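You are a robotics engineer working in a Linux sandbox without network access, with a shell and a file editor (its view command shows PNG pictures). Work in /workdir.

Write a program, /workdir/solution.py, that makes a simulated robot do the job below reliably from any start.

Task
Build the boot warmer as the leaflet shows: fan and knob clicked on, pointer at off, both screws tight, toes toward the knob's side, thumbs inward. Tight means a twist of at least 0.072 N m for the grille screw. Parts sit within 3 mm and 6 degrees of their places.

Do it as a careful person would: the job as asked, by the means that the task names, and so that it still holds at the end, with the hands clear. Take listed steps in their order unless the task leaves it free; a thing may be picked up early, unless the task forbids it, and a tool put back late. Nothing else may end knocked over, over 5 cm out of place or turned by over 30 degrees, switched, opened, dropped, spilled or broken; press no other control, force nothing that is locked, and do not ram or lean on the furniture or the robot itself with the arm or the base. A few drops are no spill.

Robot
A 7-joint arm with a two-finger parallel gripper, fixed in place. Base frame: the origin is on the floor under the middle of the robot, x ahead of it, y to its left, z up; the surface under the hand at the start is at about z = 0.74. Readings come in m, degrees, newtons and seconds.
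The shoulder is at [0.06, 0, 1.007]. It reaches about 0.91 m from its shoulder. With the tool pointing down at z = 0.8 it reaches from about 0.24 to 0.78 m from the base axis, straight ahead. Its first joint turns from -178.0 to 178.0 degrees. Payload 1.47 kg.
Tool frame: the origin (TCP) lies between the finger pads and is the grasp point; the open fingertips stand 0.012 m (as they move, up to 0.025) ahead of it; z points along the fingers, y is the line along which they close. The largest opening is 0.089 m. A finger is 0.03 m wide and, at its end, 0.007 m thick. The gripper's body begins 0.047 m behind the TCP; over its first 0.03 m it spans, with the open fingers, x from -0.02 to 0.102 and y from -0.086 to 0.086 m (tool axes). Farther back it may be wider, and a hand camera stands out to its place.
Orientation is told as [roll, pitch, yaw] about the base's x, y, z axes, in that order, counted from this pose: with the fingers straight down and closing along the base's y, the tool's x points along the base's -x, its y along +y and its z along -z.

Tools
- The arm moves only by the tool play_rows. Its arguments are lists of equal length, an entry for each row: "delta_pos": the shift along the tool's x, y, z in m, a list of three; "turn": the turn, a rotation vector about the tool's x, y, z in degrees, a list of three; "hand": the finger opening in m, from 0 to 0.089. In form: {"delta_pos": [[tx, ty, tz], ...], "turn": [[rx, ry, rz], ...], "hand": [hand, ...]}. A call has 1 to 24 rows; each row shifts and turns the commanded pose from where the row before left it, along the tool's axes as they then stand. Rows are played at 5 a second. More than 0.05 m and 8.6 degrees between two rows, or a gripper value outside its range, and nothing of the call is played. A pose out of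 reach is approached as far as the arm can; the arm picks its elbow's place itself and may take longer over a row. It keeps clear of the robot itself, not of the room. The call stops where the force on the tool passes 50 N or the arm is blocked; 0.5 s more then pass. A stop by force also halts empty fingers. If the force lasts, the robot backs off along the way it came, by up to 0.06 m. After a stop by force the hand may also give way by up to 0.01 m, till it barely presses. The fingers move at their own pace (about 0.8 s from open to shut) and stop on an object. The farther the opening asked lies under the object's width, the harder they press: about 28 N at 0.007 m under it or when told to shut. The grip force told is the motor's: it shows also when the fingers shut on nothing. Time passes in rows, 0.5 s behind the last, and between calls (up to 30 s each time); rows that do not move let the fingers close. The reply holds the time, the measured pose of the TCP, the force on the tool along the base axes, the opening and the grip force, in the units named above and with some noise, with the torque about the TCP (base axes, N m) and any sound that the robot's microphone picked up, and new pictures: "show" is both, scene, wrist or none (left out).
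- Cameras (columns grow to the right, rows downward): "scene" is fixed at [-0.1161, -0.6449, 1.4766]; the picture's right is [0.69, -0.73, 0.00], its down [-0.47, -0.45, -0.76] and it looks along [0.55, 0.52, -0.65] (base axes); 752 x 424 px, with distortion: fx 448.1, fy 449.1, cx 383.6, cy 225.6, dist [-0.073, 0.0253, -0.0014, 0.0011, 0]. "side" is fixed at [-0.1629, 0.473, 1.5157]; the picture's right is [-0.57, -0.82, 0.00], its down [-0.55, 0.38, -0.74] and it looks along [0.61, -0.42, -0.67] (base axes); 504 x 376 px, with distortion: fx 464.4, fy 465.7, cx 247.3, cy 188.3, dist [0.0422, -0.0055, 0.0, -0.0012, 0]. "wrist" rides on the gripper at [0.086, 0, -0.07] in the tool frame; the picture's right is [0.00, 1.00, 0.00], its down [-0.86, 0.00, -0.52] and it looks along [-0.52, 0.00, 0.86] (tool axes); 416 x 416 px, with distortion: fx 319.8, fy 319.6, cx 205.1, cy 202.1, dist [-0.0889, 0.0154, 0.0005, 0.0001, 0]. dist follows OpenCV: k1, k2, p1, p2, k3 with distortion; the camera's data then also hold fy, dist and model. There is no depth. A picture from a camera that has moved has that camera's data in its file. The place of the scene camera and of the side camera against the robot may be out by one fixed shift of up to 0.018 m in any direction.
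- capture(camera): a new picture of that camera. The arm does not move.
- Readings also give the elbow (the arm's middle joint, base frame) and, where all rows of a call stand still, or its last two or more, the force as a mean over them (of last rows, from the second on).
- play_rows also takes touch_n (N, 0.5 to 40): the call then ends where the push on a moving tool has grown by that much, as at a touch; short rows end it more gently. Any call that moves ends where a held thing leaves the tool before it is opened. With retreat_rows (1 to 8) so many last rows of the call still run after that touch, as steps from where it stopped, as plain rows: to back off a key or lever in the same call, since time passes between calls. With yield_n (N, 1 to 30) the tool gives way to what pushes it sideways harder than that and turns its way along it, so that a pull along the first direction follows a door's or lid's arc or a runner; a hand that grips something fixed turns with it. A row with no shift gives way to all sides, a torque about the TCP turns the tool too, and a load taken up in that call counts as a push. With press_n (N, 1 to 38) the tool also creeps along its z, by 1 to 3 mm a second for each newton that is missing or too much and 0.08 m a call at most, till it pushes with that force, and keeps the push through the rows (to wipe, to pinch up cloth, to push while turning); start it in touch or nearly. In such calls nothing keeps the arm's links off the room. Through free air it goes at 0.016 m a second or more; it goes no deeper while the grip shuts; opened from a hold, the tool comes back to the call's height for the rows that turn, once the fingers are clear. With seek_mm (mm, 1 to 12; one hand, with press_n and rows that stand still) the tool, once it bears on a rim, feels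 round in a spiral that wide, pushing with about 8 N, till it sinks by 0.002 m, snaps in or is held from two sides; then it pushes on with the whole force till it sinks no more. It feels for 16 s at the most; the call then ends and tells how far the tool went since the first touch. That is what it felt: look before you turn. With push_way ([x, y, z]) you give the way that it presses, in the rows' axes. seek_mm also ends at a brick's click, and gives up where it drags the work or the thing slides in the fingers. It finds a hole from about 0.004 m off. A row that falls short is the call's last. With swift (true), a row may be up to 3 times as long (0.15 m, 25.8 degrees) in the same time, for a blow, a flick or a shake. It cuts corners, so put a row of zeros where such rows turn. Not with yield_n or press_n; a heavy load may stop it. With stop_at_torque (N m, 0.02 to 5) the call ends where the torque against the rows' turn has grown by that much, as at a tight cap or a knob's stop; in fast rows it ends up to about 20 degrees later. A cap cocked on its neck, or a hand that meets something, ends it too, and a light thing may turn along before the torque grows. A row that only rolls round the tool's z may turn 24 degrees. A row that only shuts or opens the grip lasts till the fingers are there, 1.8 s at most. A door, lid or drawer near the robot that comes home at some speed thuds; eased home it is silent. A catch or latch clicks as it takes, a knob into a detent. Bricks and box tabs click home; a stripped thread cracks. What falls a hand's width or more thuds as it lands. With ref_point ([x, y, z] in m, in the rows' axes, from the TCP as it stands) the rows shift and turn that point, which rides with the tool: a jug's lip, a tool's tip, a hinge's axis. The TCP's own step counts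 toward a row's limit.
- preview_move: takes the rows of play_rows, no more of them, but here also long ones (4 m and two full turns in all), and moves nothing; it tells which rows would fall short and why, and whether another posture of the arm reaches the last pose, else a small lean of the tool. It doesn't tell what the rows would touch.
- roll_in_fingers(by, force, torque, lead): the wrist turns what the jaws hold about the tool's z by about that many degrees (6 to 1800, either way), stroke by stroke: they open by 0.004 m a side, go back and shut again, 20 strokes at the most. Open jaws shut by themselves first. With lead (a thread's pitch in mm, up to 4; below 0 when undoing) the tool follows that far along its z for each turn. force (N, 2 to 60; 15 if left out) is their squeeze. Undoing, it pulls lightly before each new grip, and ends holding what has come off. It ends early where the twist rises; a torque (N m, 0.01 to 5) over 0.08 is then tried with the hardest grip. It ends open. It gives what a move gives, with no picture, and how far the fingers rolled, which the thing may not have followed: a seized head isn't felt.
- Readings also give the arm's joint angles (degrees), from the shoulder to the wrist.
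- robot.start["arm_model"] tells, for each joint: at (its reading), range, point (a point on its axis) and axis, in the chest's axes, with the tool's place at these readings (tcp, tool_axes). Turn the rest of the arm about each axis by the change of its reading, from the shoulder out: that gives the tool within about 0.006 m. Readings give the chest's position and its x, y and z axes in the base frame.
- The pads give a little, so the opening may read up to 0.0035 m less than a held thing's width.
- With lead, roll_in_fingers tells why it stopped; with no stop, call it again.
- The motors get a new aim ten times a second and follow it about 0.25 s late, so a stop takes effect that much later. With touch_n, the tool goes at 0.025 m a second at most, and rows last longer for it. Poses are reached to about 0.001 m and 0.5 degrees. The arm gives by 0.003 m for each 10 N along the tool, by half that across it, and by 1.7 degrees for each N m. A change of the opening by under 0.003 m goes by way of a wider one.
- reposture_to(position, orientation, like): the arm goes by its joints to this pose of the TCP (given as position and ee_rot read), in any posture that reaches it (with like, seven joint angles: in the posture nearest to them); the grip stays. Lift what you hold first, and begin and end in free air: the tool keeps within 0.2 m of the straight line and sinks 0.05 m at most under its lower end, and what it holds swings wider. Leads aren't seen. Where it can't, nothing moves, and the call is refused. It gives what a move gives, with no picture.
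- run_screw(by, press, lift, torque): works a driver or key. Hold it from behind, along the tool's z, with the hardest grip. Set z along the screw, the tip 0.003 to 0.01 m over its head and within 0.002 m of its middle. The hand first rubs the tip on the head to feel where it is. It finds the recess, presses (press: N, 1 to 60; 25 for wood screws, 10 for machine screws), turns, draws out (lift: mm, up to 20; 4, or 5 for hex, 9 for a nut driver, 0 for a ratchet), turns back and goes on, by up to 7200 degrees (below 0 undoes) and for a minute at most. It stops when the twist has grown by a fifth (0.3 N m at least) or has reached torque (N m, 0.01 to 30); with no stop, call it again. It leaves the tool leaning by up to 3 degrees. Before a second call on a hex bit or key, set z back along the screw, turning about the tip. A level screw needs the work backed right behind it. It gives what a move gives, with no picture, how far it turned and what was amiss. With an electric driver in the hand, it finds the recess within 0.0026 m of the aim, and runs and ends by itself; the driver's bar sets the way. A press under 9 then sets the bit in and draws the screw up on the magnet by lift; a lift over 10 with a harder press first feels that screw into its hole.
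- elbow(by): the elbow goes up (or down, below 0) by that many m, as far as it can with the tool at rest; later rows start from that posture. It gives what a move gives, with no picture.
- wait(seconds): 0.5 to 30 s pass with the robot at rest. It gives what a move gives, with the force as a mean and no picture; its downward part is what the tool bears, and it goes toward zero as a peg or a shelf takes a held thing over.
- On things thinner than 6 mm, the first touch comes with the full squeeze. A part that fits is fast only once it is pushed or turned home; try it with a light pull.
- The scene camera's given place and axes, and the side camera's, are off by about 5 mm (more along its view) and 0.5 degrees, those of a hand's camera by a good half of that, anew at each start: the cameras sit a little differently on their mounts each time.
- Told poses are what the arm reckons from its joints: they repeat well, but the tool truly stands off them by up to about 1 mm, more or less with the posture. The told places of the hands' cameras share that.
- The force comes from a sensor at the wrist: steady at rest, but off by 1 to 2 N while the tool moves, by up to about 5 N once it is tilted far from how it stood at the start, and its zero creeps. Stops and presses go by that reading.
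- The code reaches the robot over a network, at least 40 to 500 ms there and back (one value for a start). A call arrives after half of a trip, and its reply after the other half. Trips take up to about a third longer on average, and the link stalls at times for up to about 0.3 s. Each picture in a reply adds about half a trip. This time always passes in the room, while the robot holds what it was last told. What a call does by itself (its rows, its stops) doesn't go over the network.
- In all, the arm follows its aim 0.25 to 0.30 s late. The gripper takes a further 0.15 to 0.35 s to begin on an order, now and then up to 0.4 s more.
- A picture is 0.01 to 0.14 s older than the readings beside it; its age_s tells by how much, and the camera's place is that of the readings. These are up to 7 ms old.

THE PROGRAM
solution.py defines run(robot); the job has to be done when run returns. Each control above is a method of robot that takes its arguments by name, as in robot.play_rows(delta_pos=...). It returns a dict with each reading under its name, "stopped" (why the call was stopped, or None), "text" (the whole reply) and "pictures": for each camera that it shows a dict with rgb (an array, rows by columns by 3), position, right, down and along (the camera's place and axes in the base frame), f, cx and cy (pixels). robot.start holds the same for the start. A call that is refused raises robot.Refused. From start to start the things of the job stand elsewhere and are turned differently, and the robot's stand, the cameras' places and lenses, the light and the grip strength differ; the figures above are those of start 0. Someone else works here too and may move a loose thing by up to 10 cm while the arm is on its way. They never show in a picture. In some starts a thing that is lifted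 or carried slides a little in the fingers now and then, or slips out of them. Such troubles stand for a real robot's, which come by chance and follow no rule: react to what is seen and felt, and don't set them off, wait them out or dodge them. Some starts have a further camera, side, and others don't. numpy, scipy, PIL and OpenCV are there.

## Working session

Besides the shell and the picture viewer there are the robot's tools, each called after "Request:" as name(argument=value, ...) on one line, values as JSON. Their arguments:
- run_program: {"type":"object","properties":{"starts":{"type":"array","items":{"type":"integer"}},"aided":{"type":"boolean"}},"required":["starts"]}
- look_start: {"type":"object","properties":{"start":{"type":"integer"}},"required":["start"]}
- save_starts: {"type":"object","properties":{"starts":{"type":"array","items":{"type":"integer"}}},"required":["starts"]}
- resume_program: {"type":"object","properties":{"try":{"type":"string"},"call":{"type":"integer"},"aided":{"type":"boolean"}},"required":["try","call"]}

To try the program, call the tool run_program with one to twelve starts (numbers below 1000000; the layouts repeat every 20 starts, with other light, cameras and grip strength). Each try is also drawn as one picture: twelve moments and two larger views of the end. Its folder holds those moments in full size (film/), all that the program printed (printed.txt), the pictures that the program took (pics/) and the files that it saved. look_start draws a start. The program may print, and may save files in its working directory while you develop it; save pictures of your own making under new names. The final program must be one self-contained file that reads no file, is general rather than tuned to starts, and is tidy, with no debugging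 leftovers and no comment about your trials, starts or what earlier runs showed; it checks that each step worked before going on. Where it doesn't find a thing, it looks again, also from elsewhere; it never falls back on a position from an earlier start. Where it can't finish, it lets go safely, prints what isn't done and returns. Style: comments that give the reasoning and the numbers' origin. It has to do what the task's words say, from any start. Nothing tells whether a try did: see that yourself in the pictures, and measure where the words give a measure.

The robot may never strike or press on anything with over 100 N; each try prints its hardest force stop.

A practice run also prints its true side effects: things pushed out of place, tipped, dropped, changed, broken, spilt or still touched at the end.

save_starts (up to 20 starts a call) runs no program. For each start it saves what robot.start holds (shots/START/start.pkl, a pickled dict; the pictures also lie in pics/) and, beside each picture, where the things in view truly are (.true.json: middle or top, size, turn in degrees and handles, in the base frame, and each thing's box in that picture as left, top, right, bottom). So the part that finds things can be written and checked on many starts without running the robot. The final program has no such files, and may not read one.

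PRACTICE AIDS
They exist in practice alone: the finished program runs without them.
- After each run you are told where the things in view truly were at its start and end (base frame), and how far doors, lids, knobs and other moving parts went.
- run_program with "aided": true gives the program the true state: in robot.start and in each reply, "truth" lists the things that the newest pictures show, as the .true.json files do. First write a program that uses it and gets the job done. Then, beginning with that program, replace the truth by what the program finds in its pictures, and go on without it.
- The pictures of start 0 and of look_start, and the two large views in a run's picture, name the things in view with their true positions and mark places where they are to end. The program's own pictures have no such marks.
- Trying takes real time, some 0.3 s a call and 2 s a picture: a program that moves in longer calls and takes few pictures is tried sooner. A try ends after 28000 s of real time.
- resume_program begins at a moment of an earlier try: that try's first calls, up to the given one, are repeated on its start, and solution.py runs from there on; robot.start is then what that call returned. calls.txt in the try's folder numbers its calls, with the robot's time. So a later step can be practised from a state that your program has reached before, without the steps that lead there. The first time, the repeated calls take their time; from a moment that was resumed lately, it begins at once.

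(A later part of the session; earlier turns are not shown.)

```bash
cd /workdir && sed -n 560,1010p sol_v47.py
```

```text
class Grip:
    """Two opposite faces for the pads: the line of closing (degrees from the part's x), the width between
    the faces, their span sideways and upward, and how far their middle lies along the line of closing.
    Faces that are not firm are rounded; they serve to move a part on the bench, but not to fit it."""

    def __init__(self, way, width, span, height, middle=0.0, cost=0.0, firm=True):
        self.axis = rotation([0, 0, way])[:, 0]
        self.width, self.cost, self.firm = width * MM, cost, firm
        sideways = np.cross(UP, self.axis)
        self.face = MM * np.array([middle * self.axis + s * sideways + z * UP
                                   for s in np.linspace(*span, 9) for z in np.linspace(*height, 13)])
        self.size = MM * np.array([span[1] - span[0], height[1] - height[0]])


def round_grips(width, height, **more):
    return [Grip(way, width, (-1, 1), height, **more) for way in range(0, 180, 30)]


class Kind:
    """A sort of thing. turns is how often it looks the same in one turn (0: round), and tinted lists the solids that
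    show its colour. stands are the poses in which it is laid out on the bench. Let go while it leans by no more than
    settles, it falls back on its foot: that is some 10 degrees short of having its middle over the foot's edge."""

    def __init__(self, name, count, colour, shape, turns, grips=(), tinted=None, stands=(np.eye(4),), body=None,
                 reversible=False, settles=0):
        self.name, self.count, self.colour, self.shape, self.turns = name, count, colour, shape, turns
        self.grips, self.stands, self.body, self.reversible = grips, list(stands), body or shape, reversible
        self.tinted, self.settles = range(len(shape.solids)) if tinted is None else tinted, settles

    def falls(self):
        """The other poses in which it may lie, some 25 degrees apart: first on those faces of its hull that hold its
        middle lowest, then in any way, since it may lean on something."""
        planes = self.shape.hull.planes
        downs = planes[np.argsort(-(planes[:, :3] @ self.shape.middle + planes[:, 3])), :3]
        taken, found = [-stand[2, :3] for stand in self.stands], []
        for down in np.vstack([downs, Rotation.random(300, random_state=0).apply(UP)]):
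            same = np.array([rotation([0, 0, turn]) @ down for turn in np.arange(0, 360, 360 / (self.turns or 36))])
            same = np.vstack([same, same * [1, -1, -1]]) if self.reversible else same
            if (same @ np.transpose(taken)).max() < np.cos(np.radians(21)):
                taken.append(down)
                axes = Rotation.align_vectors([-UP], [down])[0].as_matrix()
                found.append(pose(UP * -(self.shape.corners @ axes[2]).min(), axes))
        return found


def tube_kind(name, width, depth, height):
    shape = Shape([loft(*[oblong(width - inset, depth - inset, z, 3.5)
                          for inset, z in [(2, 0), (0, 3.5), (0, height - 3.5), (2, height)]])],
                  [Mark(oblong(width - 6.8, depth - 6.8, z), 1, facing) for z, facing in [(height, 1), (0, -1)]])
    return Kind(name, 2, "grey", shape, 2, reversible=True,
                grips=[Grip(90, depth, (4 - width / 2, width / 2 - 4), (4, height - 4)),
                       Grip(0, width, (4 - depth / 2, depth / 2 - 4), (4, height - 4))])


def driver_section(diameter, behind):
    return circle(diameter, -behind, steps=16)


FAN = Kind("fan wheel", 1, "grey", Shape(
    [loft(circle(16, 0), circle(16, 23), circle(14, 24))]
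    + [Solid(carry(spin(turn), np.vstack([oblong(17.6, 1.5, 0.5, x=15.8, y=3), oblong(17.6, 1.5, 10.2, x=15.8, y=-3)])))
       for turn in range(0, 360, 60)], [Mark(circle(4.6, 0), 1, -1)]), 6,
    round_grips(16, (12, 23)) + [Grip(way, 45, (-12, 12), (1, 10), cost=3, firm=False) for way in (30, 90, 150)], settles=60)
FILTER = Kind("filter pad", 1, "green", Shape(
    [loft(*[oblong(side, side, z) for side, z in [(54.4, 0), (58, 1.8), (58, 14.2), (54.4, 16)]])]), 4,
    [Grip(way, 58, (-27, 27), (2, 14)) for way in (0, 90)], reversible=True, settles=60)
GRILLE = Kind("grille", 1, "grey", Shape(
    [block(66, 66, 0, 12), block(22, 108, 0, 4), block(8, 36, 12, 25)],
    [Mark(oblong(58, 4.4, 12, y=8.9 * slot)) for slot in range(-3, 4)] + [Mark(circle(6.2, 4, y=y)) for y in (-44, 44)]),
    2, [Grip(0, 8, (-17, 17), (13, 24)), Grip(90, 36, (-3, 3), (13, 24), cost=1.5),
        Grip(0, 66, (-31, 31), (1, 11), cost=1.5),
        *[Grip(90, 66, span, (1, 11), cost=3, firm=False) for span in [(-32, -13), (13, 32)]]], settles=60)
# A screw stands on its tip, on the bench or 7 mm higher in a hole of the wooden block.
SCREW = Kind("screw", 2, "grey", Shape([loft(circle(8.7, 16), circle(8.7, 18.3), circle(6, 20)), cylinder(4.8, 0, 16)]),
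             0, round_grips(8.7, (14.5, 18.5)) + round_grips(4.8, (1, 12), cost=3, firm=False))
IN_BLOCK = 7 * MM
# The knob's pointer is the white bar toward its -x.
KNOB = Kind("knob", 1, "orange", Shape([loft(circle(32, 0), circle(32, 18.3), circle(30, 20))],
                                       [Mark(oblong(14, 4, 20, x=-8.8), -1), Mark(circle(7, 0), 1, -1)]), 1,
            round_grips(32, (2, 18)), settles=45)
POD = Kind("scent pod", 2, "purple", Shape([block(40, 30, 0, 12), block(6, 16, 12, 36)]), 2,
           [Grip(0, 6, (-7, 7), (22, 35)), Grip(90, 16, (-2, 2), (22, 35), cost=0.5),
            Grip(90, 30, (-18, 18), (1, 11), cost=1), Grip(0, 40, (-13, 13), (1, 11), cost=1)], settles=30)
BOOT_TUBE = tube_kind("boot tube", 40, 30, 110)
GLOVE_TUBE = tube_kind("glove tube", 25, 19, 65)
COLLAR = Kind("drip collar", 2, "blue", Shape([block(58, 50, 0, 12, 4)],
                                              [Mark(oblong(51.6, 43.6, 12)), Mark(oblong(41.5, 31.5, 0), facing=-1)]), 2,
              [Grip(90, 50, (-25, 25), (1, 11)), Grip(0, 58, (-21, 21), (1, 11))], settles=60)
# The boot nozzle's toe is toward its -y, the glove nozzle's thumb toward its +x.
BOOT = Kind("boot nozzle", 2, "orange", Shape(
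    [block(46, 36, 0, 24, 1.5), loft(oblong(46, 36, 24, 1.5), oblong(47.2, 52.3, 42, 13.6, y=-5.8),
                                     oblong(32.8, 61, 55.8, 16.3, y=-21.7), oblong(27.3, 32.3, 60, 10.5, y=-32))],
    [Mark(oblong(2, 18, 60, x=x, y=-31.7), 1) for x in (-6, 0, 6)] + [Mark(oblong(41, 31, 0), 1, -1)]), 1,
    [Grip(0, 47, (-16, 14), (10, 44)), Grip(90, 72.6, (-5, 5), (40, 57), middle=-15.9, cost=4, firm=False)])
GLOVE = Kind("glove nozzle", 2, "yellow", Shape(
    [block(30.5, 26, 0, 19.2, 1.5),
     loft(oblong(30.5, 26, 19.2, 1.5), oblong(38, 17.8, 44.3, 4.7), oblong(28.9, 10.3, 64.5, 2), oblong(17.3, 8.2, 70, 3.5)),
     loft(*[carry(pose(np.array(end) * MM, rotation([0, 40.5, 0])), circle(11, 0, steps=12))
            for end in [(14.5, 0, 29), (29.3, 0, 46.3)]])], [Mark(oblong(26, 20, 0), 1, -1)]), 1,
    [Grip(90, 26, (-13, 13), (2, 19)), Grip(0, 52.5, (-3, 3), (39, 47), middle=7.2, cost=4, firm=False)])
# The driver's origin is where the shaft leaves the handle, and its z runs to the tip. Neck and cap are yellow.
# It lies on handle and tip, which sets its axis 13.3 mm high and 3.2 degrees downhill.
SHAFT = 101 * MM
DRIVER = Kind("screwdriver", 1, "yellow", Shape(
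    [loft(*[driver_section(*section) for section in sections]) for sections in [
        [(19.4, 0), (26.4, 5), (24, 22)], [(33, 83), (32, 92), (26.7, 97.5), (13.6, 100.5)],
        [(24, 22), (31.8, 44), (33, 83)], [(1, -101), (5.5, -96), (5.5, 0)]]]), 0,
    tinted=(0, 1), stands=[pose(UP * 13.3 * MM, rotation([0, 93.2, 0]))])
BLOCK = Kind("wooden block", 1, "pale", Shape([block(80, 36, 0, 16, 4)], [Mark(circle(4.6, 16, x), 1) for x in (-20, 20)]), 2)

# Large things are looked for first, so that a piece of one is not taken for a small one.
LOOSE_KINDS = [BOOT, GLOVE, DRIVER, FILTER, COLLAR, POD, KNOB, BOOT_TUBE, GRILLE, FAN, GLOVE_TUBE, BLOCK, SCREW]

# The base's origin is the middle of its top; its knob is toward -y. The fingers can enter the fan's pocket.
BOOT_SOCKETS, GLOVE_SOCKETS = [(-92, 51), (92, 51)], [(-92, -40), (92, -40)]
POCKET, SCREW_HOLES, KNOB_SHAFT = (0, 15), [(0, -29), (0, 59)], (0, -66)
BASE = Kind("base", 1, "dark", Shape(
    [block(270, 180, -55, 0, 14)],
    [Mark(oblong(40.8, 30.8, 0, 0, *at), 1) for at in BOOT_SOCKETS]
    + [Mark(oblong(25.8, 19.8, 0, 0, *at), 1) for at in GLOVE_SOCKETS]
    + [Mark(oblong(58.8, 58.8, 0, 0, *POCKET), 1)]), 1,
    body=Shape([block(106, 180, -55, 0, x=x) for x in (-82, 82)] + [block(58, 76, -55, 0, y=-52), block(58, 46, -55, 0, y=67),
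                                                                    block(58, 58, -55, -33, y=15)]))
# The knob's shaft, the print beside it, the fan's shaft and the leaflet's white border can pass for a screw.
FITTINGS = Shape([block(96, 20, 0, 13, y=-66), block(12, 12, -35, -20, y=15)])
LEAFLET_FOOT = Shape([block(440, 16, 0, 8)])
# The leaflet is an A3 card that leans back by 30 degrees; its origin is the middle of its lower edge.
LEAN = np.tan(np.radians(30))
LEAFLET = Kind("leaflet", 1, "grey", Shape([loft(oblong(420, 3, 0, y=1.5), oblong(420, 3, 257, y=1.5 + 257 * LEAN))]), 1,
               body=Shape([loft(oblong(424, 220, 0, y=108), oblong(424, 70, 262, y=33 + 262 * LEAN))]))


# ---------------------------------------------------------------- finding things

CELL = 5 * MM
CUBE = np.array(list(itertools.product((-1, 1), repeat=3)))
CHART = np.stack(np.meshgrid(np.arange(-0.5, 1.1, CELL), np.arange(-1.0, 1.1, CELL)), -1)  # a plan of the room's near part


def chart(pictures, z, colour):
    """How a colour shows on the level z in plan: its mean and its best over the pictures that see each cell."""
    points = np.dstack([CHART, np.full(CHART.shape[:2], z)])
    total, count, best = np.zeros((3,) + CHART.shape[:2], np.float32)
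    for picture in pictures:
        pixels = picture.project(points)
        ahead = unit(points - picture.eye) @ picture.frame[:3, 2] > 0.65
        seen = ahead * (picture.sample(picture.clear, pixels) > 0)
        value = seen * picture.sample(picture.likeness(colour), pixels)
        total, count, best = total + value, count + seen, np.maximum(best, value)
    return np.where(count > 0, total / np.maximum(count, 1), 0.5), np.where(count > 0, best, 0.5)


def best_match(probes, yaws, allowed):
    """The level pose at which sets of probe points (plan, points) read most from their plans, and the mean reading."""
    best = (-np.inf, None)
    for yaw in yaws:
        total = 0
        for plan, points in probes:
            cells = np.round(carry(spin(yaw), points)[:, :2] / CELL).astype(int)
            half = np.abs(cells).max()
            kernel = np.zeros((2 * half + 1,) * 2, np.float32)
            np.add.at(kernel, (cells[:, 1] + half, cells[:, 0] + half), 1 / len(cells) / len(probes))
            total = total + cv2.filter2D(plan.astype(np.float32), -1, kernel)
        cell = np.unravel_index(np.argmax(total * allowed), allowed.shape)
        if total[cell] > best[0]:
            best = (total[cell], spin(yaw, [*CHART[cell], TABLE]))
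    return best[::-1]


def around(outline, spacing=CELL):
    return along_edges(Mark(outline).ends, spacing)[0]


def sight_base(pictures):
    """The base's rough pose, but for a half turn: a dark oblong with wood all round. Also how well that fits, up to 1."""
    top = np.vstack([around(oblong(270 - inset, 180 - inset, 0)) for inset in (20, 50, 110)])
    probes = [(chart(pictures, TABLE + DECK, "dark")[0], top),
              (chart(pictures, TABLE + DECK, "wood")[1], around(oblong(300, 210, 0)))]
    frame, match = best_match(probes, range(0, 180, 4), np.linalg.norm(CHART, axis=2) < 0.85)
    return shifted(frame, DECK * UP), match


def find_base(pictures, others=()):
    """The base's pose from the hand's pictures; the sockets tell which way round it stands."""
    rough = sight_base(pictures)[0]
    return max((fit(BASE.shape, rough @ spin(turn), pictures, reaches=(10, 6, 4, 3, 2), others=others) for turn in (0, 180)),
               key=lambda found: found[1])


def find_leaflet(pictures, base):
    """The leaflet's pose: a leaning oblong that hides the wood, somewhere behind the base."""
    across = np.linspace(-0.2, 0.2, 60)
    probes = [(chart(pictures, TABLE, "wood")[1], np.array([[x, -0.012, 0] for x in across]))]
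    for height in (0.01, 0.06, 0.12):
        wood = chart(pictures, TABLE + height, "wood")[0]
        probes += [(1 - wood, np.array([[x, height * LEAN, 0] for x in across])),
                   (wood, np.array([[x, height * LEAN, 0] for x in (-0.23, -0.22, 0.22, 0.23)]))]
    outward = unit(base[:2, 3])
    behind = (CHART - base[:2, 3]) @ outward
    frame, _ = best_match(probes, heading(outward) - 90 + np.arange(-40, 41, 2), (behind > 0.1) & (behind < 0.45))
    return fit(LEAFLET.shape, frame, pictures, reaches=(6, 4, 3, 2))


def calibrate(stations, wide, base):
    """Where the hand camera truly sits against its told place, and the base's pose.

    At each station the tool has turned on the spot over the base, which shows where its axis runs. The fingers
    tell the rest; they stand out sharply where the wide pictures, with their changing ground, are laid over each other.
    """
    fingers = Picture(dict(wide[0].data, rgb=np.uint8(np.percentile([picture.rgb for picture in wide], 70, axis=0))))
    outline, views = OpenFingers(np.mean([picture.opening for picture in wide])), sum(stations, [])
    # The unknowns: the camera's shift and turn, the base's move, and the arm's own error at each station.
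    # They are expected within 3 mm and 0.3 degrees, freely, and within 0.5 mm; so much costs as much as 2 pixels.
    spread = np.array([3 * MM] * 3 + [0.005] * 3 + [1.0] * 3 + [0.5 * MM] * 3 * len(stations))
    values = np.zeros(len(spread))

    def place(values):
        mount = nudged(np.eye(4), values[:6])
        fingers.frame = CAMERA @ mount
        for station, error in zip(stations, values[9:].reshape(-1, 3)):
            for picture in station:
                picture.frame = shifted(picture.told @ mount, error)
        return mount, nudged(base, values[6:9] @ LEVEL)

    for reach in (14, 10, 8, 6, 4, 3, 2, 2):
        placed = place(values)[1]
        edges = [Edges(picture, BASE.shape, placed, reach) for picture in views]
        own = Edges(fingers, outline, np.eye(4), 1.5 * reach - 1)

        def misses(step):
            moved = place(values + step)[1]
            return np.concatenate([e.misses(moved) for e in edges] + [own.misses(np.eye(4)), 0.1 * (values + step) / spread])

        weights = np.concatenate([e.weights for e in edges] + [3 * own.weights, np.full(len(spread), 400)])
        values = values + robust_step(misses, weights, len(values), max(0.4, reach / 5), 1 / spread ** 2)
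    return place(values)


class Thing:
    def __init__(self, kind, frame, score=1.0):
        self.kind, self.frame, self.score = kind, frame, score
        self.fitted = False  # whether it has been built in

    @property
    def middle(self):
        return carry(self.frame, self.kind.shape.middle)

    @property
    def lean(self):
        """By how many degrees it is off standing on its foot."""
        angle = angle_between(self.frame[:3, 2], UP)
        return min(angle, 180 - angle) if self.kind.reversible else angle

    @property
    def fallen(self):
        return self.lean > 3


def stamp(picture, kind, frame):
    """A thing drawn small: the corner of its patch in the picture, where it shows its colour, and a ring round it."""
    pixels = [picture.project(carry(frame, solid.corners)) for solid in kind.shape.solids]
    corner = np.floor(np.vstack(pixels).min(0)).astype(int) - 5
    size = np.ceil(np.vstack(pixels).max(0)).astype(int) + 6 - corner
    patch = np.zeros(size[::-1], np.uint8)
    eye = carry(inverse(frame), picture.eye)
    outlines = [(outline, 2 if index in kind.tinted else 1) for index, outline in enumerate(pixels)]
    outlines += [(picture.project(carry(frame, mark.ends[:, 0])), 1) for mark in kind.shape.marks
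                 if (eye[2] - mark.ends[0, 0, 2]) * mark.facing > 0]
    for outline, value in outlines:
        cv2.fillConvexPoly(patch, cv2.convexHull(((outline - corner) * 8).round().astype(np.int32)), value, shift=3)
    return corner, patch == 2, (cv2.dilate(patch, np.ones((9, 9), np.uint8)) > 0) & (patch == 0)


def window(image, corner, shape, outside):
    """A patch of an image, which may reach over its border."""
    shift = np.float32([[1, 0, -corner[0]], [0, 1, -corner[1]]])
    return cv2.warpAffine(image, shift, tuple(map(int, shape[::-1])), flags=cv2.INTER_NEAREST, borderValue=outside)


def colour_match(kind, frame, pictures, open_masks):
    """How much of a thing's outline its colour fills, less how much of the ring round it, where the masks are open."""
    sums = np.zeros(4)
    for picture, mask in zip(pictures, open_masks):
        corner, inside, ring = stamp(picture, kind, frame)
        value = window(picture.likeness(kind.colour), corner, inside.shape, 0)
        counted = window(mask, corner, inside.shape, 0) > 0
        sums += [value[inside & counted].sum(), (inside & counted).sum(), value[ring & counted].sum(), (ring & counted).sum()]
        sums[1] += 0.15 * (inside & ~counted).sum()  # what is hidden is poor evidence
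    return sums[0] / max(sums[1], 1) - sums[2] / max(sums[3], 1)


def guesses(picture, mask, kind, rests, level):
    """Rough poses of a kind in one picture: its drawing, at every turn, is slid over each patch of its colour."""
    value = np.where(mask > 0, picture.likeness(kind.colour), 0.3).astype(np.float32)
    patches = cv2.morphologyEx(np.uint8(value > 0.5), cv2.MORPH_CLOSE, np.ones((3, 3), np.uint8))
    _, _, stats, centres = cv2.connectedComponentsWithStats(patches)
    found = []
    for (_, _, width, height, area), centre in zip(stats[1:], centres[1:]):
        for rest in rests if area >= 5 else ():
            tinted = np.vstack([kind.shape.solids[index].corners for index in kind.tinted[:1 if kind is DRIVER else None]])
            anchor = (tinted.min(0) + tinted.max(0)) / 2
            z = level + carry(rest, anchor)[2]
            spot = picture.on_level(centre, z)[0]
            if np.linalg.norm(spot - picture.eye) > 0.7:
                continue
            upright = rest[2, 2] > 0.99
            period = 360 / kind.turns if upright and kind.turns else 1 if upright else 360
            peaks = []
            for yaw in np.arange(0, period, 12):
                turned = spin(yaw) @ rest
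                frame = shifted(turned, spot - carry(turned, anchor))
                corner, inside, ring = stamp(picture, kind, frame)
                if not 0.2 * inside.sum() < area < 5 * inside.sum() + 60:
                    if yaw == 0 and not 0.1 * inside.sum() < area < 10 * inside.sum() + 60:
                        break
                    continue
                play = np.array([width, height]) // 2 + 3
                scores = cv2.matchTemplate(window(value, corner - play, np.add(inside.shape, 2 * play[::-1]), 0.3),
                                           np.float32(inside / inside.sum() - ring / ring.sum()), cv2.TM_CCORR)
                _, score, _, at = cv2.minMaxLoc(scores)
                peaks.append((score, yaw, shifted(frame, picture.on_level(centre + at - play, z)[0] - spot)))
            kept = []
            for score, yaw, frame in sorted(peaks, key=lambda peak: -peak[0]):
                if score > 0.2 and len(kept) < 2 and all(abs(wrap(yaw - other, period)) > 0.24 * period for other in kept):
                    kept.append(yaw)
                    found.append((score, frame))
    return found


class Bench:
    """What is known to stand on the bench."""

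    def __init__(self, base, leaflet, pictures):
        self.base, self.leaflet, self.things = Thing(BASE, base), Thing(LEAFLET, leaflet), []
        # The bench top is the hull of the wood that adjoins the base.
        mean, best = chart(pictures, TABLE, "wood")
        self.bare = best > 0.6
        _, labels = cv2.connectedComponents(cv2.morphologyEx(np.uint8(self.bare), cv2.MORPH_OPEN, np.ones((3, 3), np.uint8)))
        near = np.bincount(labels[np.linalg.norm(CHART - base[:2, 3], axis=2) < 0.3])
        cells = CHART[np.isin(labels, 1 + np.flatnonzero(near[1:] > 100)) & (mean > 0.55)]
        self.top = Solid([[x, y, z] for x, y in cells[ConvexHull(cells).vertices] for z in (TABLE - 1, TABLE + 1)])

    def all(self, but=()):
        return [thing for thing in [self.base, self.leaflet] + self.things if thing not in but]

    def shapes(self, but=()):
        return [(thing.kind.shape, thing.frame) for thing in self.all(but)]

    def of(self, kind):
        return [thing for thing in self.things if thing.kind is kind]

    def unexplained(self, picture, but=(), more=()):
        """1 where a picture shows the bench top and no known thing."""
        if "bench" not in picture.cache:
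            grid = np.dstack(np.meshgrid(*[np.arange(1.5, size, 4) for size in picture.size]))
            over = self.top.distance(picture.on_level(grid, TABLE + 0.005)).reshape(grid.shape[:2]) < -0.005
            picture.cache["bench"] = cv2.resize(np.uint8(over), None, fx=4, fy=4)[:picture.size[1], :picture.size[0]]
        known = np.zeros_like(picture.clear)
        for shape, frame in self.shapes(but) + list(more):
            for solid in shape.solids:
                picture.paint(known, carry(frame, solid.wires))
        return picture.clear & picture.cache["bench"] & (1 - cv2.dilate(known, np.ones((5, 5), np.uint8)))

    def judge(self, kind, frame, pictures, masks, but=(), reaches=(5, 3, 2), freedom=LEVEL):
        """A rough pose refined in the pictures that show it, as a thing with a score up to 1."""
        if freedom is LEVEL and kind.turns == 0 and abs(frame[2, 2]) > 0.99:
            freedom = LEVEL[:2]
        pictures, masks = showing(kind, frame, pictures, masks)
        if not pictures:
            return Thing(kind, frame, 0.0)
        frame, share = fit(kind.shape, frame, pictures, freedom, reaches, self.shapes(but))
        # Grey sides can take on the wood's tint, so a long outline that fits very well makes up for the colour.
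        colour = max(colour_match(kind, frame, pictures, masks), 0 if kind is SCREW else share - 0.33, 0)
        return Thing(kind, frame, np.sqrt(share * colour) * (1 if self.bears(kind, frame, but) else 0.6))

    def bears(self, kind, frame, but=()):
        """Whether the bench or a known thing lies within 5 mm under a thing."""
        points = carry(frame, kind.shape.skin) - 5 * MM * UP
        return points[:, 2].min() < TABLE or any(other.kind.body.distance(carry(inverse(other.frame), points)).min() < 0
                                                 for other in self.all(but) if apart(other.frame, frame) < 0.25)

    def in_view(self, thing, picture):
        """The share of a thing that a picture can show, and a mask of the pixels that tell about it."""
        points = carry(thing.frame, thing.kind.shape.skin[::3])
        seen, harmless = picture.shows(points), [thing]
        for other in self.all(but=[thing]):
            near = picture.overlap(thing.kind.shape, thing.frame, other.kind.shape, other.frame)
            hidden = picture.screened(points, [(other.kind.shape, other.frame)] if near else [], -MM)
            seen &= ~hidden
            if other.kind is BLOCK or (hidden.mean() < 0.1 and other.kind.colour != thing.kind.colour):
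                harmless.append(other)
        return seen.mean(), self.unexplained(picture, harmless)

    def review(self, picture, target=None):
        """Brings the loose things that a close picture shows up to date, and forgets those that have gone.

        Gives the forgotten ones. The target must be borne out, or it is forgotten too.
        """
        gone = []
        # A fallen screw is left as it was found from three sides; in one picture its reflections and its shadow mislead.
        for thing in [thing for thing in self.things if not thing.fitted and not (thing.kind is SCREW and thing.fallen)]:
            if thing is not target and np.linalg.norm(thing.middle - picture.eye) > 0.36:
                continue
            share, mask = self.in_view(thing, picture)
            if share < 0.75 and thing is not target:
                continue
            # One edge is easily taken for the next, and some parts look nearly the same from behind.
            starts = [shifted(thing.frame, 4 * MM * spin(way)[:3, 0]) for way in range(0, 360, 90)]
            starts += [turned(thing, 180)] * (thing.kind in (GLOVE, KNOB) and not thing.fallen)
            again = self.judge(thing.kind, thing.frame, [picture], [mask], [thing], reaches=(8, 5, 3, 2))
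            for start in starts if thing is target or again.score < 0.4 else ():
                again = max(again, self.judge(thing.kind, start, [picture], [mask], [thing], reaches=(8, 5, 3, 2)),
                            key=lambda found: found.score)
            if again.score > 0.4:
                thing.frame, thing.score = again.frame, again.score
            elif thing is target or again.score < 0.15:
                gone.append(thing)
        self.things = [thing for thing in self.things if thing not in gone]
        return gone

    def move_base(self, frame):
        for thing in self.things:
            if thing.fitted:
                thing.frame = frame @ inverse(self.base.frame) @ thing.frame
        self.base.frame = frame

    def over_base(self, point):
        return BASE.shape.distance(carry(inverse(self.base.frame), point) * [1, 1, 0] - MM * UP) < 0

    def strays(self):
        """The loose things that have come to lie on the base."""
        return [thing for thing in self.things if not thing.fitted and self.over_base(thing.middle)]

    def missing(self):
        return [kind for kind in LOOSE_KINDS if len(self.of(kind)) < kind.count]

    def clashes(self, thing, but=(), depth=4 * MM):
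        """Whether a thing would be out of the arm's reach, off the bench or in it, or inside another."""
        points = carry(thing.frame, np.vstack([thing.kind.shape.corners, thing.kind.shape.middle]))
        if np.linalg.norm(thing.middle - SHOULDER) > 0.96 or self.top.distance(thing.middle) > 0 \
                or points[:, 2].min() < TABLE - depth:
            return True
        return any(other.kind.body.distance(carry(inverse(other.frame), points)).min() < -depth
                   or other.kind is thing.kind and np.linalg.norm(thing.middle - other.middle) < 8 * MM
                   for other in self.all(but) if {other.kind, thing.kind} != {BLOCK, SCREW})

    def holes(self, kind):
        """Guesses for a screw in the wooden block, where too little of it shows to find it by its outline."""
        return [(1.0, holder.frame @ pose([x * MM, 0, IN_BLOCK]))
                for holder in self.of(BLOCK) for x in (-20, 20) if kind is SCREW]
```

```bash
cd /workdir && sed -n 1010,1420p sol_v47.py
```

```text
                for holder in self.of(BLOCK) for x in (-20, 20) if kind is SCREW]

    def search(self, pictures, kinds):
        """Adds what the pictures show of missing things as they are laid out."""
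        for kind in kinds:
            masks = [self.unexplained(picture, self.of(BLOCK) * (kind is SCREW)) for picture in pictures]
            rough = [guess for picture, mask in zip(pictures, masks)
                     for guess in guesses(picture, mask, kind, kind.stands, TABLE)]
            found = [self.judge(kind, frame, pictures, masks) for frame in distinct(kind, rough + self.holes(kind), 16)]
            for thing in sorted(found, key=lambda thing: -thing.score):
                if thing.score > 0.4 and len(self.of(kind)) < kind.count and not self.clashes(thing):
                    self.things.append(thing)

    def sightings(self, kind, pictures, near=None):
        """How a fallen thing may lie, on the bench, on the base or on other things, the likeliest first; and the masks used.

        near is the thing as far as it is known; without it the whole of each picture is searched.
        """
        def is_unlike(other):
            # The driver's shaft and the fringe round blue look grey, and nearly everything has specks like a screw.
            if kind is SCREW or kind.colour == "grey" and other.kind in (DRIVER, COLLAR):
                return other.kind in (BASE, BLOCK)
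            return other.kind.colour != kind.colour and other.kind is not LEAFLET

        but, rough = [near] * bool(near), self.holes(kind)
        decoys = [(FITTINGS, self.base.frame), (LEAFLET_FOOT, self.leaflet.frame)] * (kind is SCREW)
        masks = [self.unexplained(picture, but + list(filter(is_unlike, self.all())), decoys) for picture in pictures]
        for picture, mask in zip(pictures, masks):
            deck = picture.covered(carry(self.base.frame, BASE.shape.corners))
            picture.discount_grey(deck)
            if kind is SCREW:  # the bench's edge is known to some mm, so slivers of the grey floor show within it
                _, patches = cv2.connectedComponents(np.uint8(picture.likeness("grey") > 0.5))
                beyond = 1 - picture.cache["bench"]
                floor = np.isin(patches, patches[(beyond > 0) & (patches > 0)])
                mask[floor & (cv2.dilate(beyond, np.ones((25, 25), np.uint8)) > 0)] = 0
            if near:
                mask = mask & picture.covered(near.middle + (kind.shape.radius + 0.015) * CUBE)
            for level, part in [(TABLE, mask), (TABLE + DECK, mask & deck)]:
                guessed = guesses(picture, part, kind, kind.stands + kind.falls, level)
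                for _, frame in sorted(guessed, key=lambda guess: -guess[0])[:100]:
                    ray = picture.eye - carry(frame, kind.shape.middle)
                    for lifted in [shifted(frame, ray * height * MM / ray[2]) for height in (0, 8, 16)]:
                        if (level > TABLE) == self.over_base(carry(lifted, kind.shape.middle)):
                            rough.append((colour_match(kind, lifted, *showing(kind, lifted, pictures, masks)), lifted))
        found = [self.judge(kind, frame, pictures, masks, but, (8, 5, 3, 2)) for frame in distinct(kind, rough, 60)]
        found = [thing for thing in found if not self.clashes(thing, but, 9 * MM)
                 and (not near or np.linalg.norm(thing.middle - near.middle) < 2 * kind.shape.radius + 0.02)]
        return sorted(found, key=lambda thing: -thing.score), masks

    def examine(self, thing, pictures):
        """Finds from close pictures how a thing lies. The likelier a pose, the more often it is shaken and fitted again."""
        kind, but, dice = thing.kind, [thing], np.random.default_rng(0)
        found, masks = self.sightings(kind, pictures, thing)
        found.append(self.judge(kind, thing.frame, pictures, masks, but, (8, 5, 3, 2)))
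        for count, shakes, spread in [(30, 1, 0), (6, 8, 1), (2, 8, 0.5)]:
            for frame in distinct(kind, [(other.score, other.frame) for other in found], count):
                for shake in spread * dice.normal(size=(shakes, 6)) * np.repeat([2.5 * MM, 0.15], 3):
                    start = nudged(frame @ pose(kind.shape.middle), shake) @ pose(-kind.shape.middle)
                    found.append(self.judge(kind, start, pictures, masks, but, (8, 5, 3, 2, 2), FREE))
            found = [other for other in found if not self.clashes(other, but)]
        for frame in distinct(kind, [(other.score, other.frame) for other in found], 4):
            found += [self.judge(kind, flat, pictures, masks, but) for flat in laid_flat(kind, frame, 12, 3.5 * MM)]
        # It is taken to rest flat unless it fits clearly better when it leans; a screw's few edges fit in many ways.
        bonus = 0.35 if kind is SCREW else 0.13
        best = max(found, key=lambda other: other.score * (1 + bonus * bool(laid_flat(kind, other.frame, 0.1, 0.1 * MM))),
                   default=Thing(kind, thing.frame, 0.0))
        thing.frame, thing.score = best.frame, best.score
        if kind.turns == 0:  # a round thing is rolled so that one of its grips is level
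            thing.frame = thing.frame @ spin(heading(thing.frame[2, :2]) * thing.fallen)


def laid_flat(kind, frame, turn, shift):
    """The poses near a pose in which a thing rests on bench or base, with its middle over the face it lies on."""
    shape, flats = kind.shape, []
    for down in shape.hull.planes[shape.hull.planes[:, :3] @ frame[2, :3] < -np.cos(np.radians(turn)), :3]:
        axes = Rotation.align_vectors([-UP], [frame[:3, :3] @ down])[0].as_matrix() @ frame[:3, :3]
        corners, middle = (shape.corners - shape.middle) @ axes.T / MM, carry(frame, shape.middle)
        feet = cv2.convexHull(np.float32(corners[corners[:, 2] < corners[:, 2].min() + 0.5, :2]))
        for level in TABLE + np.array([0, DECK] + [IN_BLOCK] * bool(kind is SCREW and down[2] < -0.99)):
            height = level - corners[:, 2].min() * MM
            if abs(height - middle[2]) < shift and cv2.pointPolygonTest(feet, (0, 0), True) > -1:
                flats.append(pose([*middle[:2], height] - axes @ shape.middle, axes))
    return flats[:3]


def showing(kind, frame, pictures, masks):
    """The four nearest of the pictures that show a thing, and their masks."""
    used = [index for index, picture in enumerate(pictures) if picture.shows(carry(frame, kind.shape.skin[::3])).mean() > 0.5]
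    used = sorted(used, key=lambda index: np.linalg.norm(pictures[index].eye - frame[:3, 3]))[:4]
    return [pictures[index] for index in used], [masks[index] for index in used]


def distinct(kind, scored, count):
    """The best so many of some (score, pose), without those that are much like a better one."""
    kept = []
    for _, frame in sorted(scored, key=lambda entry: -entry[0]):
        if len(kept) < count and not any(alike(kind, frame, other) for other in kept):
            kept.append(frame)
    return kept


def turned(thing, by):
    """A thing's pose, turned about the upright through its middle."""
    return spin(by, thing.middle) @ pose(-thing.middle) @ thing.frame


@functools.cache
def twins(kind):
    """The poses, in its own frame, in which a thing looks the same."""
    turns = [spin(turn) for turn in np.arange(0, 360, 360 / (kind.turns or 12))]
    over = pose(2 * kind.shape.middle[2] * UP, rotation([180, 0, 0]))
    return turns + [turn @ over for turn in turns] * kind.reversible


def alike(kind, one, other, shift=4 * MM, turn=15):
    """Whether two poses of a thing are much the same."""
    if np.linalg.norm(carry(one, kind.shape.middle) - carry(other, kind.shape.middle)) > shift:
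        return False
    between = (inverse(one) @ other)[:3, :3]
    return max(np.sum(twin[:3, :3] * between) for twin in twins(kind)) > 1 + 2 * np.cos(np.radians(turn))


# ---------------------------------------------------------------- the arm

DOWN = np.diag([-1.0, 1.0, -1.0])  # the tool's axes at roll, pitch and yaw 0


def tool_axes(yaw, tilt=0.0):
    """The tool with its camera toward yaw, and its fingers swung that way by tilt from straight down."""
    return rotation([0, 0, yaw + 180]) @ DOWN @ rotation([0, tilt, 0])


def azimuth(point):
    return heading(np.asarray(point) - SHOULDER)


def blend(one, other, share):
    """The pose a share of the way from one pose to another."""
    turn = rotation_vector(one[:3, :3].T @ other[:3, :3])
    return pose(one[:3, 3] + share * (other[:3, 3] - one[:3, 3]), one[:3, :3] @ rotation(share * turn))


def gap_between(one, other):
    """The distance and the angle between two poses."""
    return np.linalg.norm(one[:3, 3] - other[:3, 3]), np.linalg.norm(rotation_vector(one[:3, :3].T @ other[:3, :3]))


class Chain:
    """The arm's kinematics, from the robot's own model."""

    def __init__(self, start):
        model = start["arm_model"]
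        chest = pose(start["chest position"], np.array(start["chest axes"]).T)
        self.at, self.limits = np.array(model["at"]), np.array(model["range"])
        self.points, self.axes = carry(chest, model["point"]), unit(np.array(model["axis"]) @ chest[:3, :3].T)
        self.tool = chest @ pose(model["tcp"], Rotation.from_matrix(np.array(model["tool_axes"]).T).as_matrix())

    def forward(self, joints):
        """The tool's pose, and each joint's point and axis."""
        moved, points, axes = np.eye(4), [], []
        for point, axis, change in zip(self.points, self.axes, joints - self.at):
            points.append(moved[:3, :3] @ point + moved[:3, 3])
            axes.append(moved[:3, :3] @ axis)
            turn = rotation(axis * change)
            moved = moved @ pose(point - turn @ point, turn)
        return moved @ self.tool, np.array(points), np.array(axes)

    def solve(self, tool, like=None):
        """Joint angles for a pose, with the elbow up and clear of the joints' ends, or None; near like, if given."""
        wrist = carry(tool, [0, 0, -0.247])
        if np.linalg.norm(wrist - SHOULDER) > 0.725:  # upper arm, forearm and the wrist's offset together
            return None
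        facing = azimuth(wrist)
        roll = wrap(facing - heading(np.cross(UP, tool[:3, 1])))
        # The third joint stays at 0, unless swinging the elbow out is what keeps the last joint off its end.
        seeds = [] if like is None else [like.copy()]
        seeds += [np.array([facing - swing, 10, swing, 95, 0, 65, roll], float)
                  for swing in ((0, 30, -30, 60, -60) if abs(roll) > 140 else (0,))]
        free = [0, 1, 3, 4, 5, 6]
        for joints in seeds:
            for _ in range(30):
                reached, points, axes = self.forward(joints)
                turn = cv2.Rodrigues(tool[:3, :3] @ reached[:3, :3].T)[0].ravel()
                miss = np.r_[tool[:3, 3] - reached[:3, 3], 0.3 * turn]
                if np.linalg.norm(miss) < 1e-4:
                    joints[6] = wrap(joints[6])
                    # The elbow is straight at 23 degrees.
                    if joints[3] > 40 and np.all(np.abs(joints - self.limits.mean(1)) < np.ptp(self.limits, axis=1) / 2 - 12):
                        return joints
                    break
                slopes = np.vstack([np.cross(axes, reached[:3, 3] - points).T, 0.3 * axes.T])[:, free]
                step = slopes.T @ np.linalg.solve(slopes @ slopes.T + 1e-4 * np.eye(6), miss)
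                joints[free] += np.degrees(step) * min(1, 0.4 / np.abs(step).max())
        return None

    def links(self, joints):
        """Points along the forearm and the wrist, which are about 0.11 m thick."""
        tool, points, _ = self.forward(joints)
        flange = carry(tool, [0, 0, -0.247])
        return np.vstack([np.linspace(points[3], points[5], 9), np.linspace(points[5], flange, 3)])


def strain(joints):
    """How awkward a posture is: a wrist rolled far, an elbow nearly straight or swung out, a wrist nearly in line."""
    return (ramp(abs(joints[6]), 110, 165) + 2 * ramp(joints[3], 60, 40) + ramp(abs(joints[2]), 0, 20)
            + ramp(abs(joints[5]), 25, 5) + ramp(abs(joints[4]), 60, 110))


class Arm:
    """The robot's controls. aim is the commanded pose, which the rows count from, and tool is the measured one."""

    def __init__(self, robot):
        self.robot, self.chain = robot, Chain(robot.start)
        self.mount = np.eye(4)  # the hand camera's true pose against its told one
        self.note(robot.start)
        self.aim, self.hand = self.tool, min(self.opening, WIDE_OPEN)
        self.heard = ""

    def note(self, reply):
        self.reply, self.swinging = reply, False
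        self.tool = pose(reply["position"], Rotation.from_euler("xyz", reply["ee_rot"], degrees=True).as_matrix() @ DOWN)
        self.opening, self.joints = reply["opening"], np.array(reply["joint angles"])

    def look(self):
        """A picture from the hand. Its place is the steadiest reading of the tool's, so the next move counts from that."""
        if self.swinging:
            self.move(self.aim)
        picture = Picture(self.robot.capture(camera="wrist")["pictures"]["wrist"], self.opening)
        picture.frame, self.aim = picture.told @ self.mount, picture.tool
        return picture

    def play(self, rows, **stops):
        self.note(self.robot.play_rows(delta_pos=[row[:3, 3].tolist() for row in rows],
                                       turn=[rotation_vector(row[:3, :3]).tolist() for row in rows],
                                       hand=[float(self.hand)] * len(rows), **stops))
        self.heard += "".join(line for line in self.reply["text"].split("\n") if line.startswith("heard"))

    def is_at(self, goal):
        length, angle = gap_between(self.tool, goal)
        return length < 6 * MM and angle < 3

    def move(self, goal, touch=None, stride=0.04, rest=0):
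        """Goes straight to a pose, stopping where the push grows by touch N. Tells whether it got there."""
        start = self.aim
        length, angle = gap_between(start, goal)
        count = int(max(1, np.ceil(length / stride), np.ceil(angle / 8)))
        poses = [blend(start, goal, min(row / count, 1)) for row in range(count + rest + 1)]
        steps = [inverse(before) @ after for before, after in zip(poses, poses[1:])]
        for first in range(0, len(steps), 24):
            self.play(steps[first:first + 24], **({"touch_n": touch} if touch else {}))
            if self.reply["stopped"]:
                self.aim = self.tool
                if "on the row's line" in self.reply["text"] and length > MM:
                    share = (self.tool[:3, 3] - start[:3, 3]) @ (goal[:3, 3] - start[:3, 3]) / length ** 2
                    self.aim = blend(start, goal, share)
                return False
        if not self.is_at(goal):  # the arm may only be late
            self.play([np.eye(4)] * 4)
        self.aim = goal if touch or self.is_at(goal) else self.tool
        return self.is_at(goal)

    def roll(self, angle, pace, **stops):
        """Turns about the tool's z, by up to pace degrees a row. Tells whether nothing stopped it."""
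        count = int(max(1, np.ceil(abs(angle) / pace)))
        for first in range(0, count, 24):
            self.play([spin(angle / count)] * min(24, count - first), **stops)
            if self.reply["stopped"]:
                break
        self.aim = self.tool if stops or self.reply["stopped"] else self.aim @ spin(angle)
        return not self.reply["stopped"]

    def settle(self):
        """Takes the pose where the tool stands as its aim, so that it presses no more."""
        self.move(self.tool)

    def grip(self, opening):
        self.hand = float(np.clip(opening, 0, WIDE_OPEN))
        self.move(self.aim, rest=2)

    def swing(self, goal, joints):
        """Goes by the joints to a pose in free air. Tells whether it got there."""
        angles = Rotation.from_matrix(goal[:3, :3] @ DOWN).as_euler("xyz", degrees=True)
        try:
            self.note(self.robot.reposture_to(position=goal[:3, 3].tolist(), orientation=angles.tolist(), like=joints.tolist()))
        except self.robot.Refused:
            return False
        self.swinging = True  # such a move ends before the arm has quite come to rest
        arrived = not self.reply["stopped"] and gap_between(self.tool, goal)[0] < 6 * MM
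        self.aim = goal if arrived else self.tool
        return arrived


# ---------------------------------------------------------------- room, grasps and paths

FAR = 0.03  # more room than this makes no difference
SQUEEZE = 9 * MM  # asked this far under a thing's width, the fingers press their hardest


class Space:
    """The bench top and some things as obstacles."""

    def __init__(self, things):
        solids = [(solid, thing.frame) for thing in things for solid in thing.kind.body.solids]
        self.planes = [solid.planes @ inverse(frame) for solid, frame in solids]
        corners = [carry(frame, solid.corners) for solid, frame in solids]
        self.low, self.high = np.array([c.min(0) for c in corners]), np.array([c.max(0) for c in corners])

    def room(self, points, extra=0.0):
        """The least room that points have, when each needs some extra."""
        least, columns = min(FAR, points[:, 2].min() - extra - TABLE), np.ascontiguousarray(points.T)
        margin = max(least, 0) + extra
        for index in np.flatnonzero(np.all((self.low - margin < columns.max(1)) & (self.high + margin > columns.min(1)), 1)):
            near = np.all((columns > self.low[index, :, None] - margin) & (columns < self.high[index, :, None] + margin), 0)
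            if near.any():
                planes = self.planes[index]
                least = min(least, (planes[:, :3] @ columns[:, near] + planes[:, 3:]).max(0).min() - extra)
        return least

    def hand_room(self, tool, opening):
        return min(self.room(carry(tool, points), extra) for points, extra in hand_points(round(opening / MM)))


class Grasp:
    """A way to hold a thing: hold is the thing's pose in the tool frame. Where the fingertips have to come nearer
    to the bench than can be told by sight, the last of the way down, feel, is gone by touch."""

    def __init__(self, width, hold, cost, feel=0.0):
        self.width, self.hold, self.cost, self.feel = width, hold, cost, feel
        self.gap = 6 * MM  # between each pad and the thing as the hand comes down

    def tool(self, frame):
        return frame @ inverse(self.hold)

    @property
    def opening(self):
        return min(self.width + 2 * self.gap, WIDE_OPEN)

    def spare(self, thing, frame):
        """How much wider, on each side, a thing is between the pads than it would be if it stood square, as in frame."""
        def half_width(at):
            points = carry(inverse(self.tool(frame)) @ at, thing.kind.shape.skin)
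            between = (np.abs(points[:, 0]) < PAD_HALF_WIDTH + 2 * MM) & (points[:, 2] < tip_depth(self.width))
            return np.abs(points[between, 1]).max(initial=self.width / 2)

        return max(half_width(thing.frame) - half_width(frame), 0.0)


def grasps(kind, frame, floor, firm):
    """Families of grasps on a thing where it rests, the best first. A family shares the tool's direction.

    floor is the least height over the thing's foot that the fingers may come to, or None.
    """
    families, heights = [], carry(frame, kind.shape.corners)[:, 2]
    feel = 2 * MM * (np.ptp(heights) < 10 * MM)
    step = 0.5 if feel else 1.5
    sideways, deep = (MM * grid.ravel() for grid in np.meshgrid(np.arange(-12, 12.1, step), np.arange(-34, 35) * step))
    for grip, side in itertools.product(kind.grips, (1, -1)):
        closing = side * frame[:3, :3] @ grip.axis
        if abs(closing[2]) > 0.55 or (firm and not grip.firm):
            continue
        steepest = unit(-UP + closing * closing[2])
        centre, tip = grip.face.mean(0), tip_depth(grip.width)
        for tilt in (0, 15, -15, 25, -25, 35, -35, 45, -45, 55, -55) + (63, -63) * (not firm):
            axes = frame[:3, :3].T @ np.stack([np.cross(closing, steepest), closing, steepest], 1) @ rotation([0, tilt, 0])
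            face, skin = (grip.face - centre) @ axes, (kind.shape.skin - centre) @ axes
            # Each choice sets the middle of the fingertips' ends sideways and deep from the middle of the face.
            ends = np.stack([sideways, 0 * deep, deep], 1)
            corners = np.array([[x, y * (grip.width / 2 + 0.013), 0] for x in (-PAD_HALF_WIDTH, PAD_HALF_WIDTH) for y in (-1, 1)])
            lowest = centre + (ends[:, None] + corners) @ axes.T
            clearance = carry(frame, lowest)[..., 2].min(1) - heights.min() + feel
            usable = (clearance > 2.4 * MM) & (lowest[..., 2].min(1) > (-1 if floor is None else floor))
            ends, clearance = ends[usable], clearance[usable]
            across, short = face[:, 0] - ends[:, :1], ends[:, 2:] - face[:, 2]
            touched = (np.abs(across) < PAD_HALF_WIDTH - MM) & (short > 0) & (short < PAD_LENGTH - 4 * MM)
            full = min(1, 2 * PAD_HALF_WIDTH / grip.size[0]) * min(1, 0.036 / grip.size[1])
            cover = np.minimum(touched.mean(1) / full, 1)
            enough = cover > (0.25 if firm else 0.15)
            ends, clearance, touched, cover = (values[enough] for values in (ends, clearance, touched, cover))
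            patch = touched @ face / touched.sum(1, keepdims=True)
            margin = np.minimum(PAD_HALF_WIDTH - np.abs(patch[:, 0] - ends[:, 0]), ends[:, 2] - patch[:, 2])
            patch = centre + patch @ axes.T
            # Best is much of the pads on the faces, over the thing's axis, low down, and with the tool upright.
            cost = (grip.cost + abs(tilt) / 12 + ramp(abs(tilt), 50, 63) + 4 * (1 - cover)
                    + np.linalg.norm((patch - centre)[:, :2], axis=1) / 0.005 + np.abs(ends[:, 0]) / 0.02 + patch[:, 2] / 0.05
                    + 0.15 * np.maximum(ends[:, 2] - face[:, 2].max(), 0) / MM
                    + ramp(clearance, 5 * MM, 2 * MM) + 6 * ramp(margin, 3 * MM, 0.5 * MM) * (not firm))
            # The thing must miss the palm. Between the fingers it has less room behind the pads, where the links
            # lean inward to 13 mm from the middle.
            proud, inward = np.abs(skin[:, 1]) > grip.width / 2 + 1.2 * MM, np.abs(skin[:, 1]) > 12 * MM
            deepest = np.where(proud, -2 * MM, np.where(inward, PAD_LENGTH + 8 * MM, tip - PALM - 4 * MM))
            family, kept = [], np.full((1, 3), np.inf)
            for index in [index for index in np.argsort(cost) if firm or margin[index] > 1.5 * MM]:
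                end = ends[index]
                between = np.abs(skin[:, 0] - end[0]) < np.where(proud, PAD_HALF_WIDTH + 2 * MM, 0.025)
                if np.abs(kept - end).sum(1).min() > (2 + len(family) / 4) * MM \
                        and not np.any(between & (end[2] - skin[:, 2] > deepest)):
                    kept = np.vstack([kept, end])
                    family.append(Grasp(grip.width, inverse(pose(centre + axes @ (end - tip * UP), axes)), cost[index], feel))
                    if len(family) == 16:
                        break
            families += [family] if family else []
    return sorted(families, key=lambda family: family[0].cost)


def backed(tool, by):
    return tool @ pose(-by * UP)


def raised(tool, by):
    return shifted(tool, by * UP)
```

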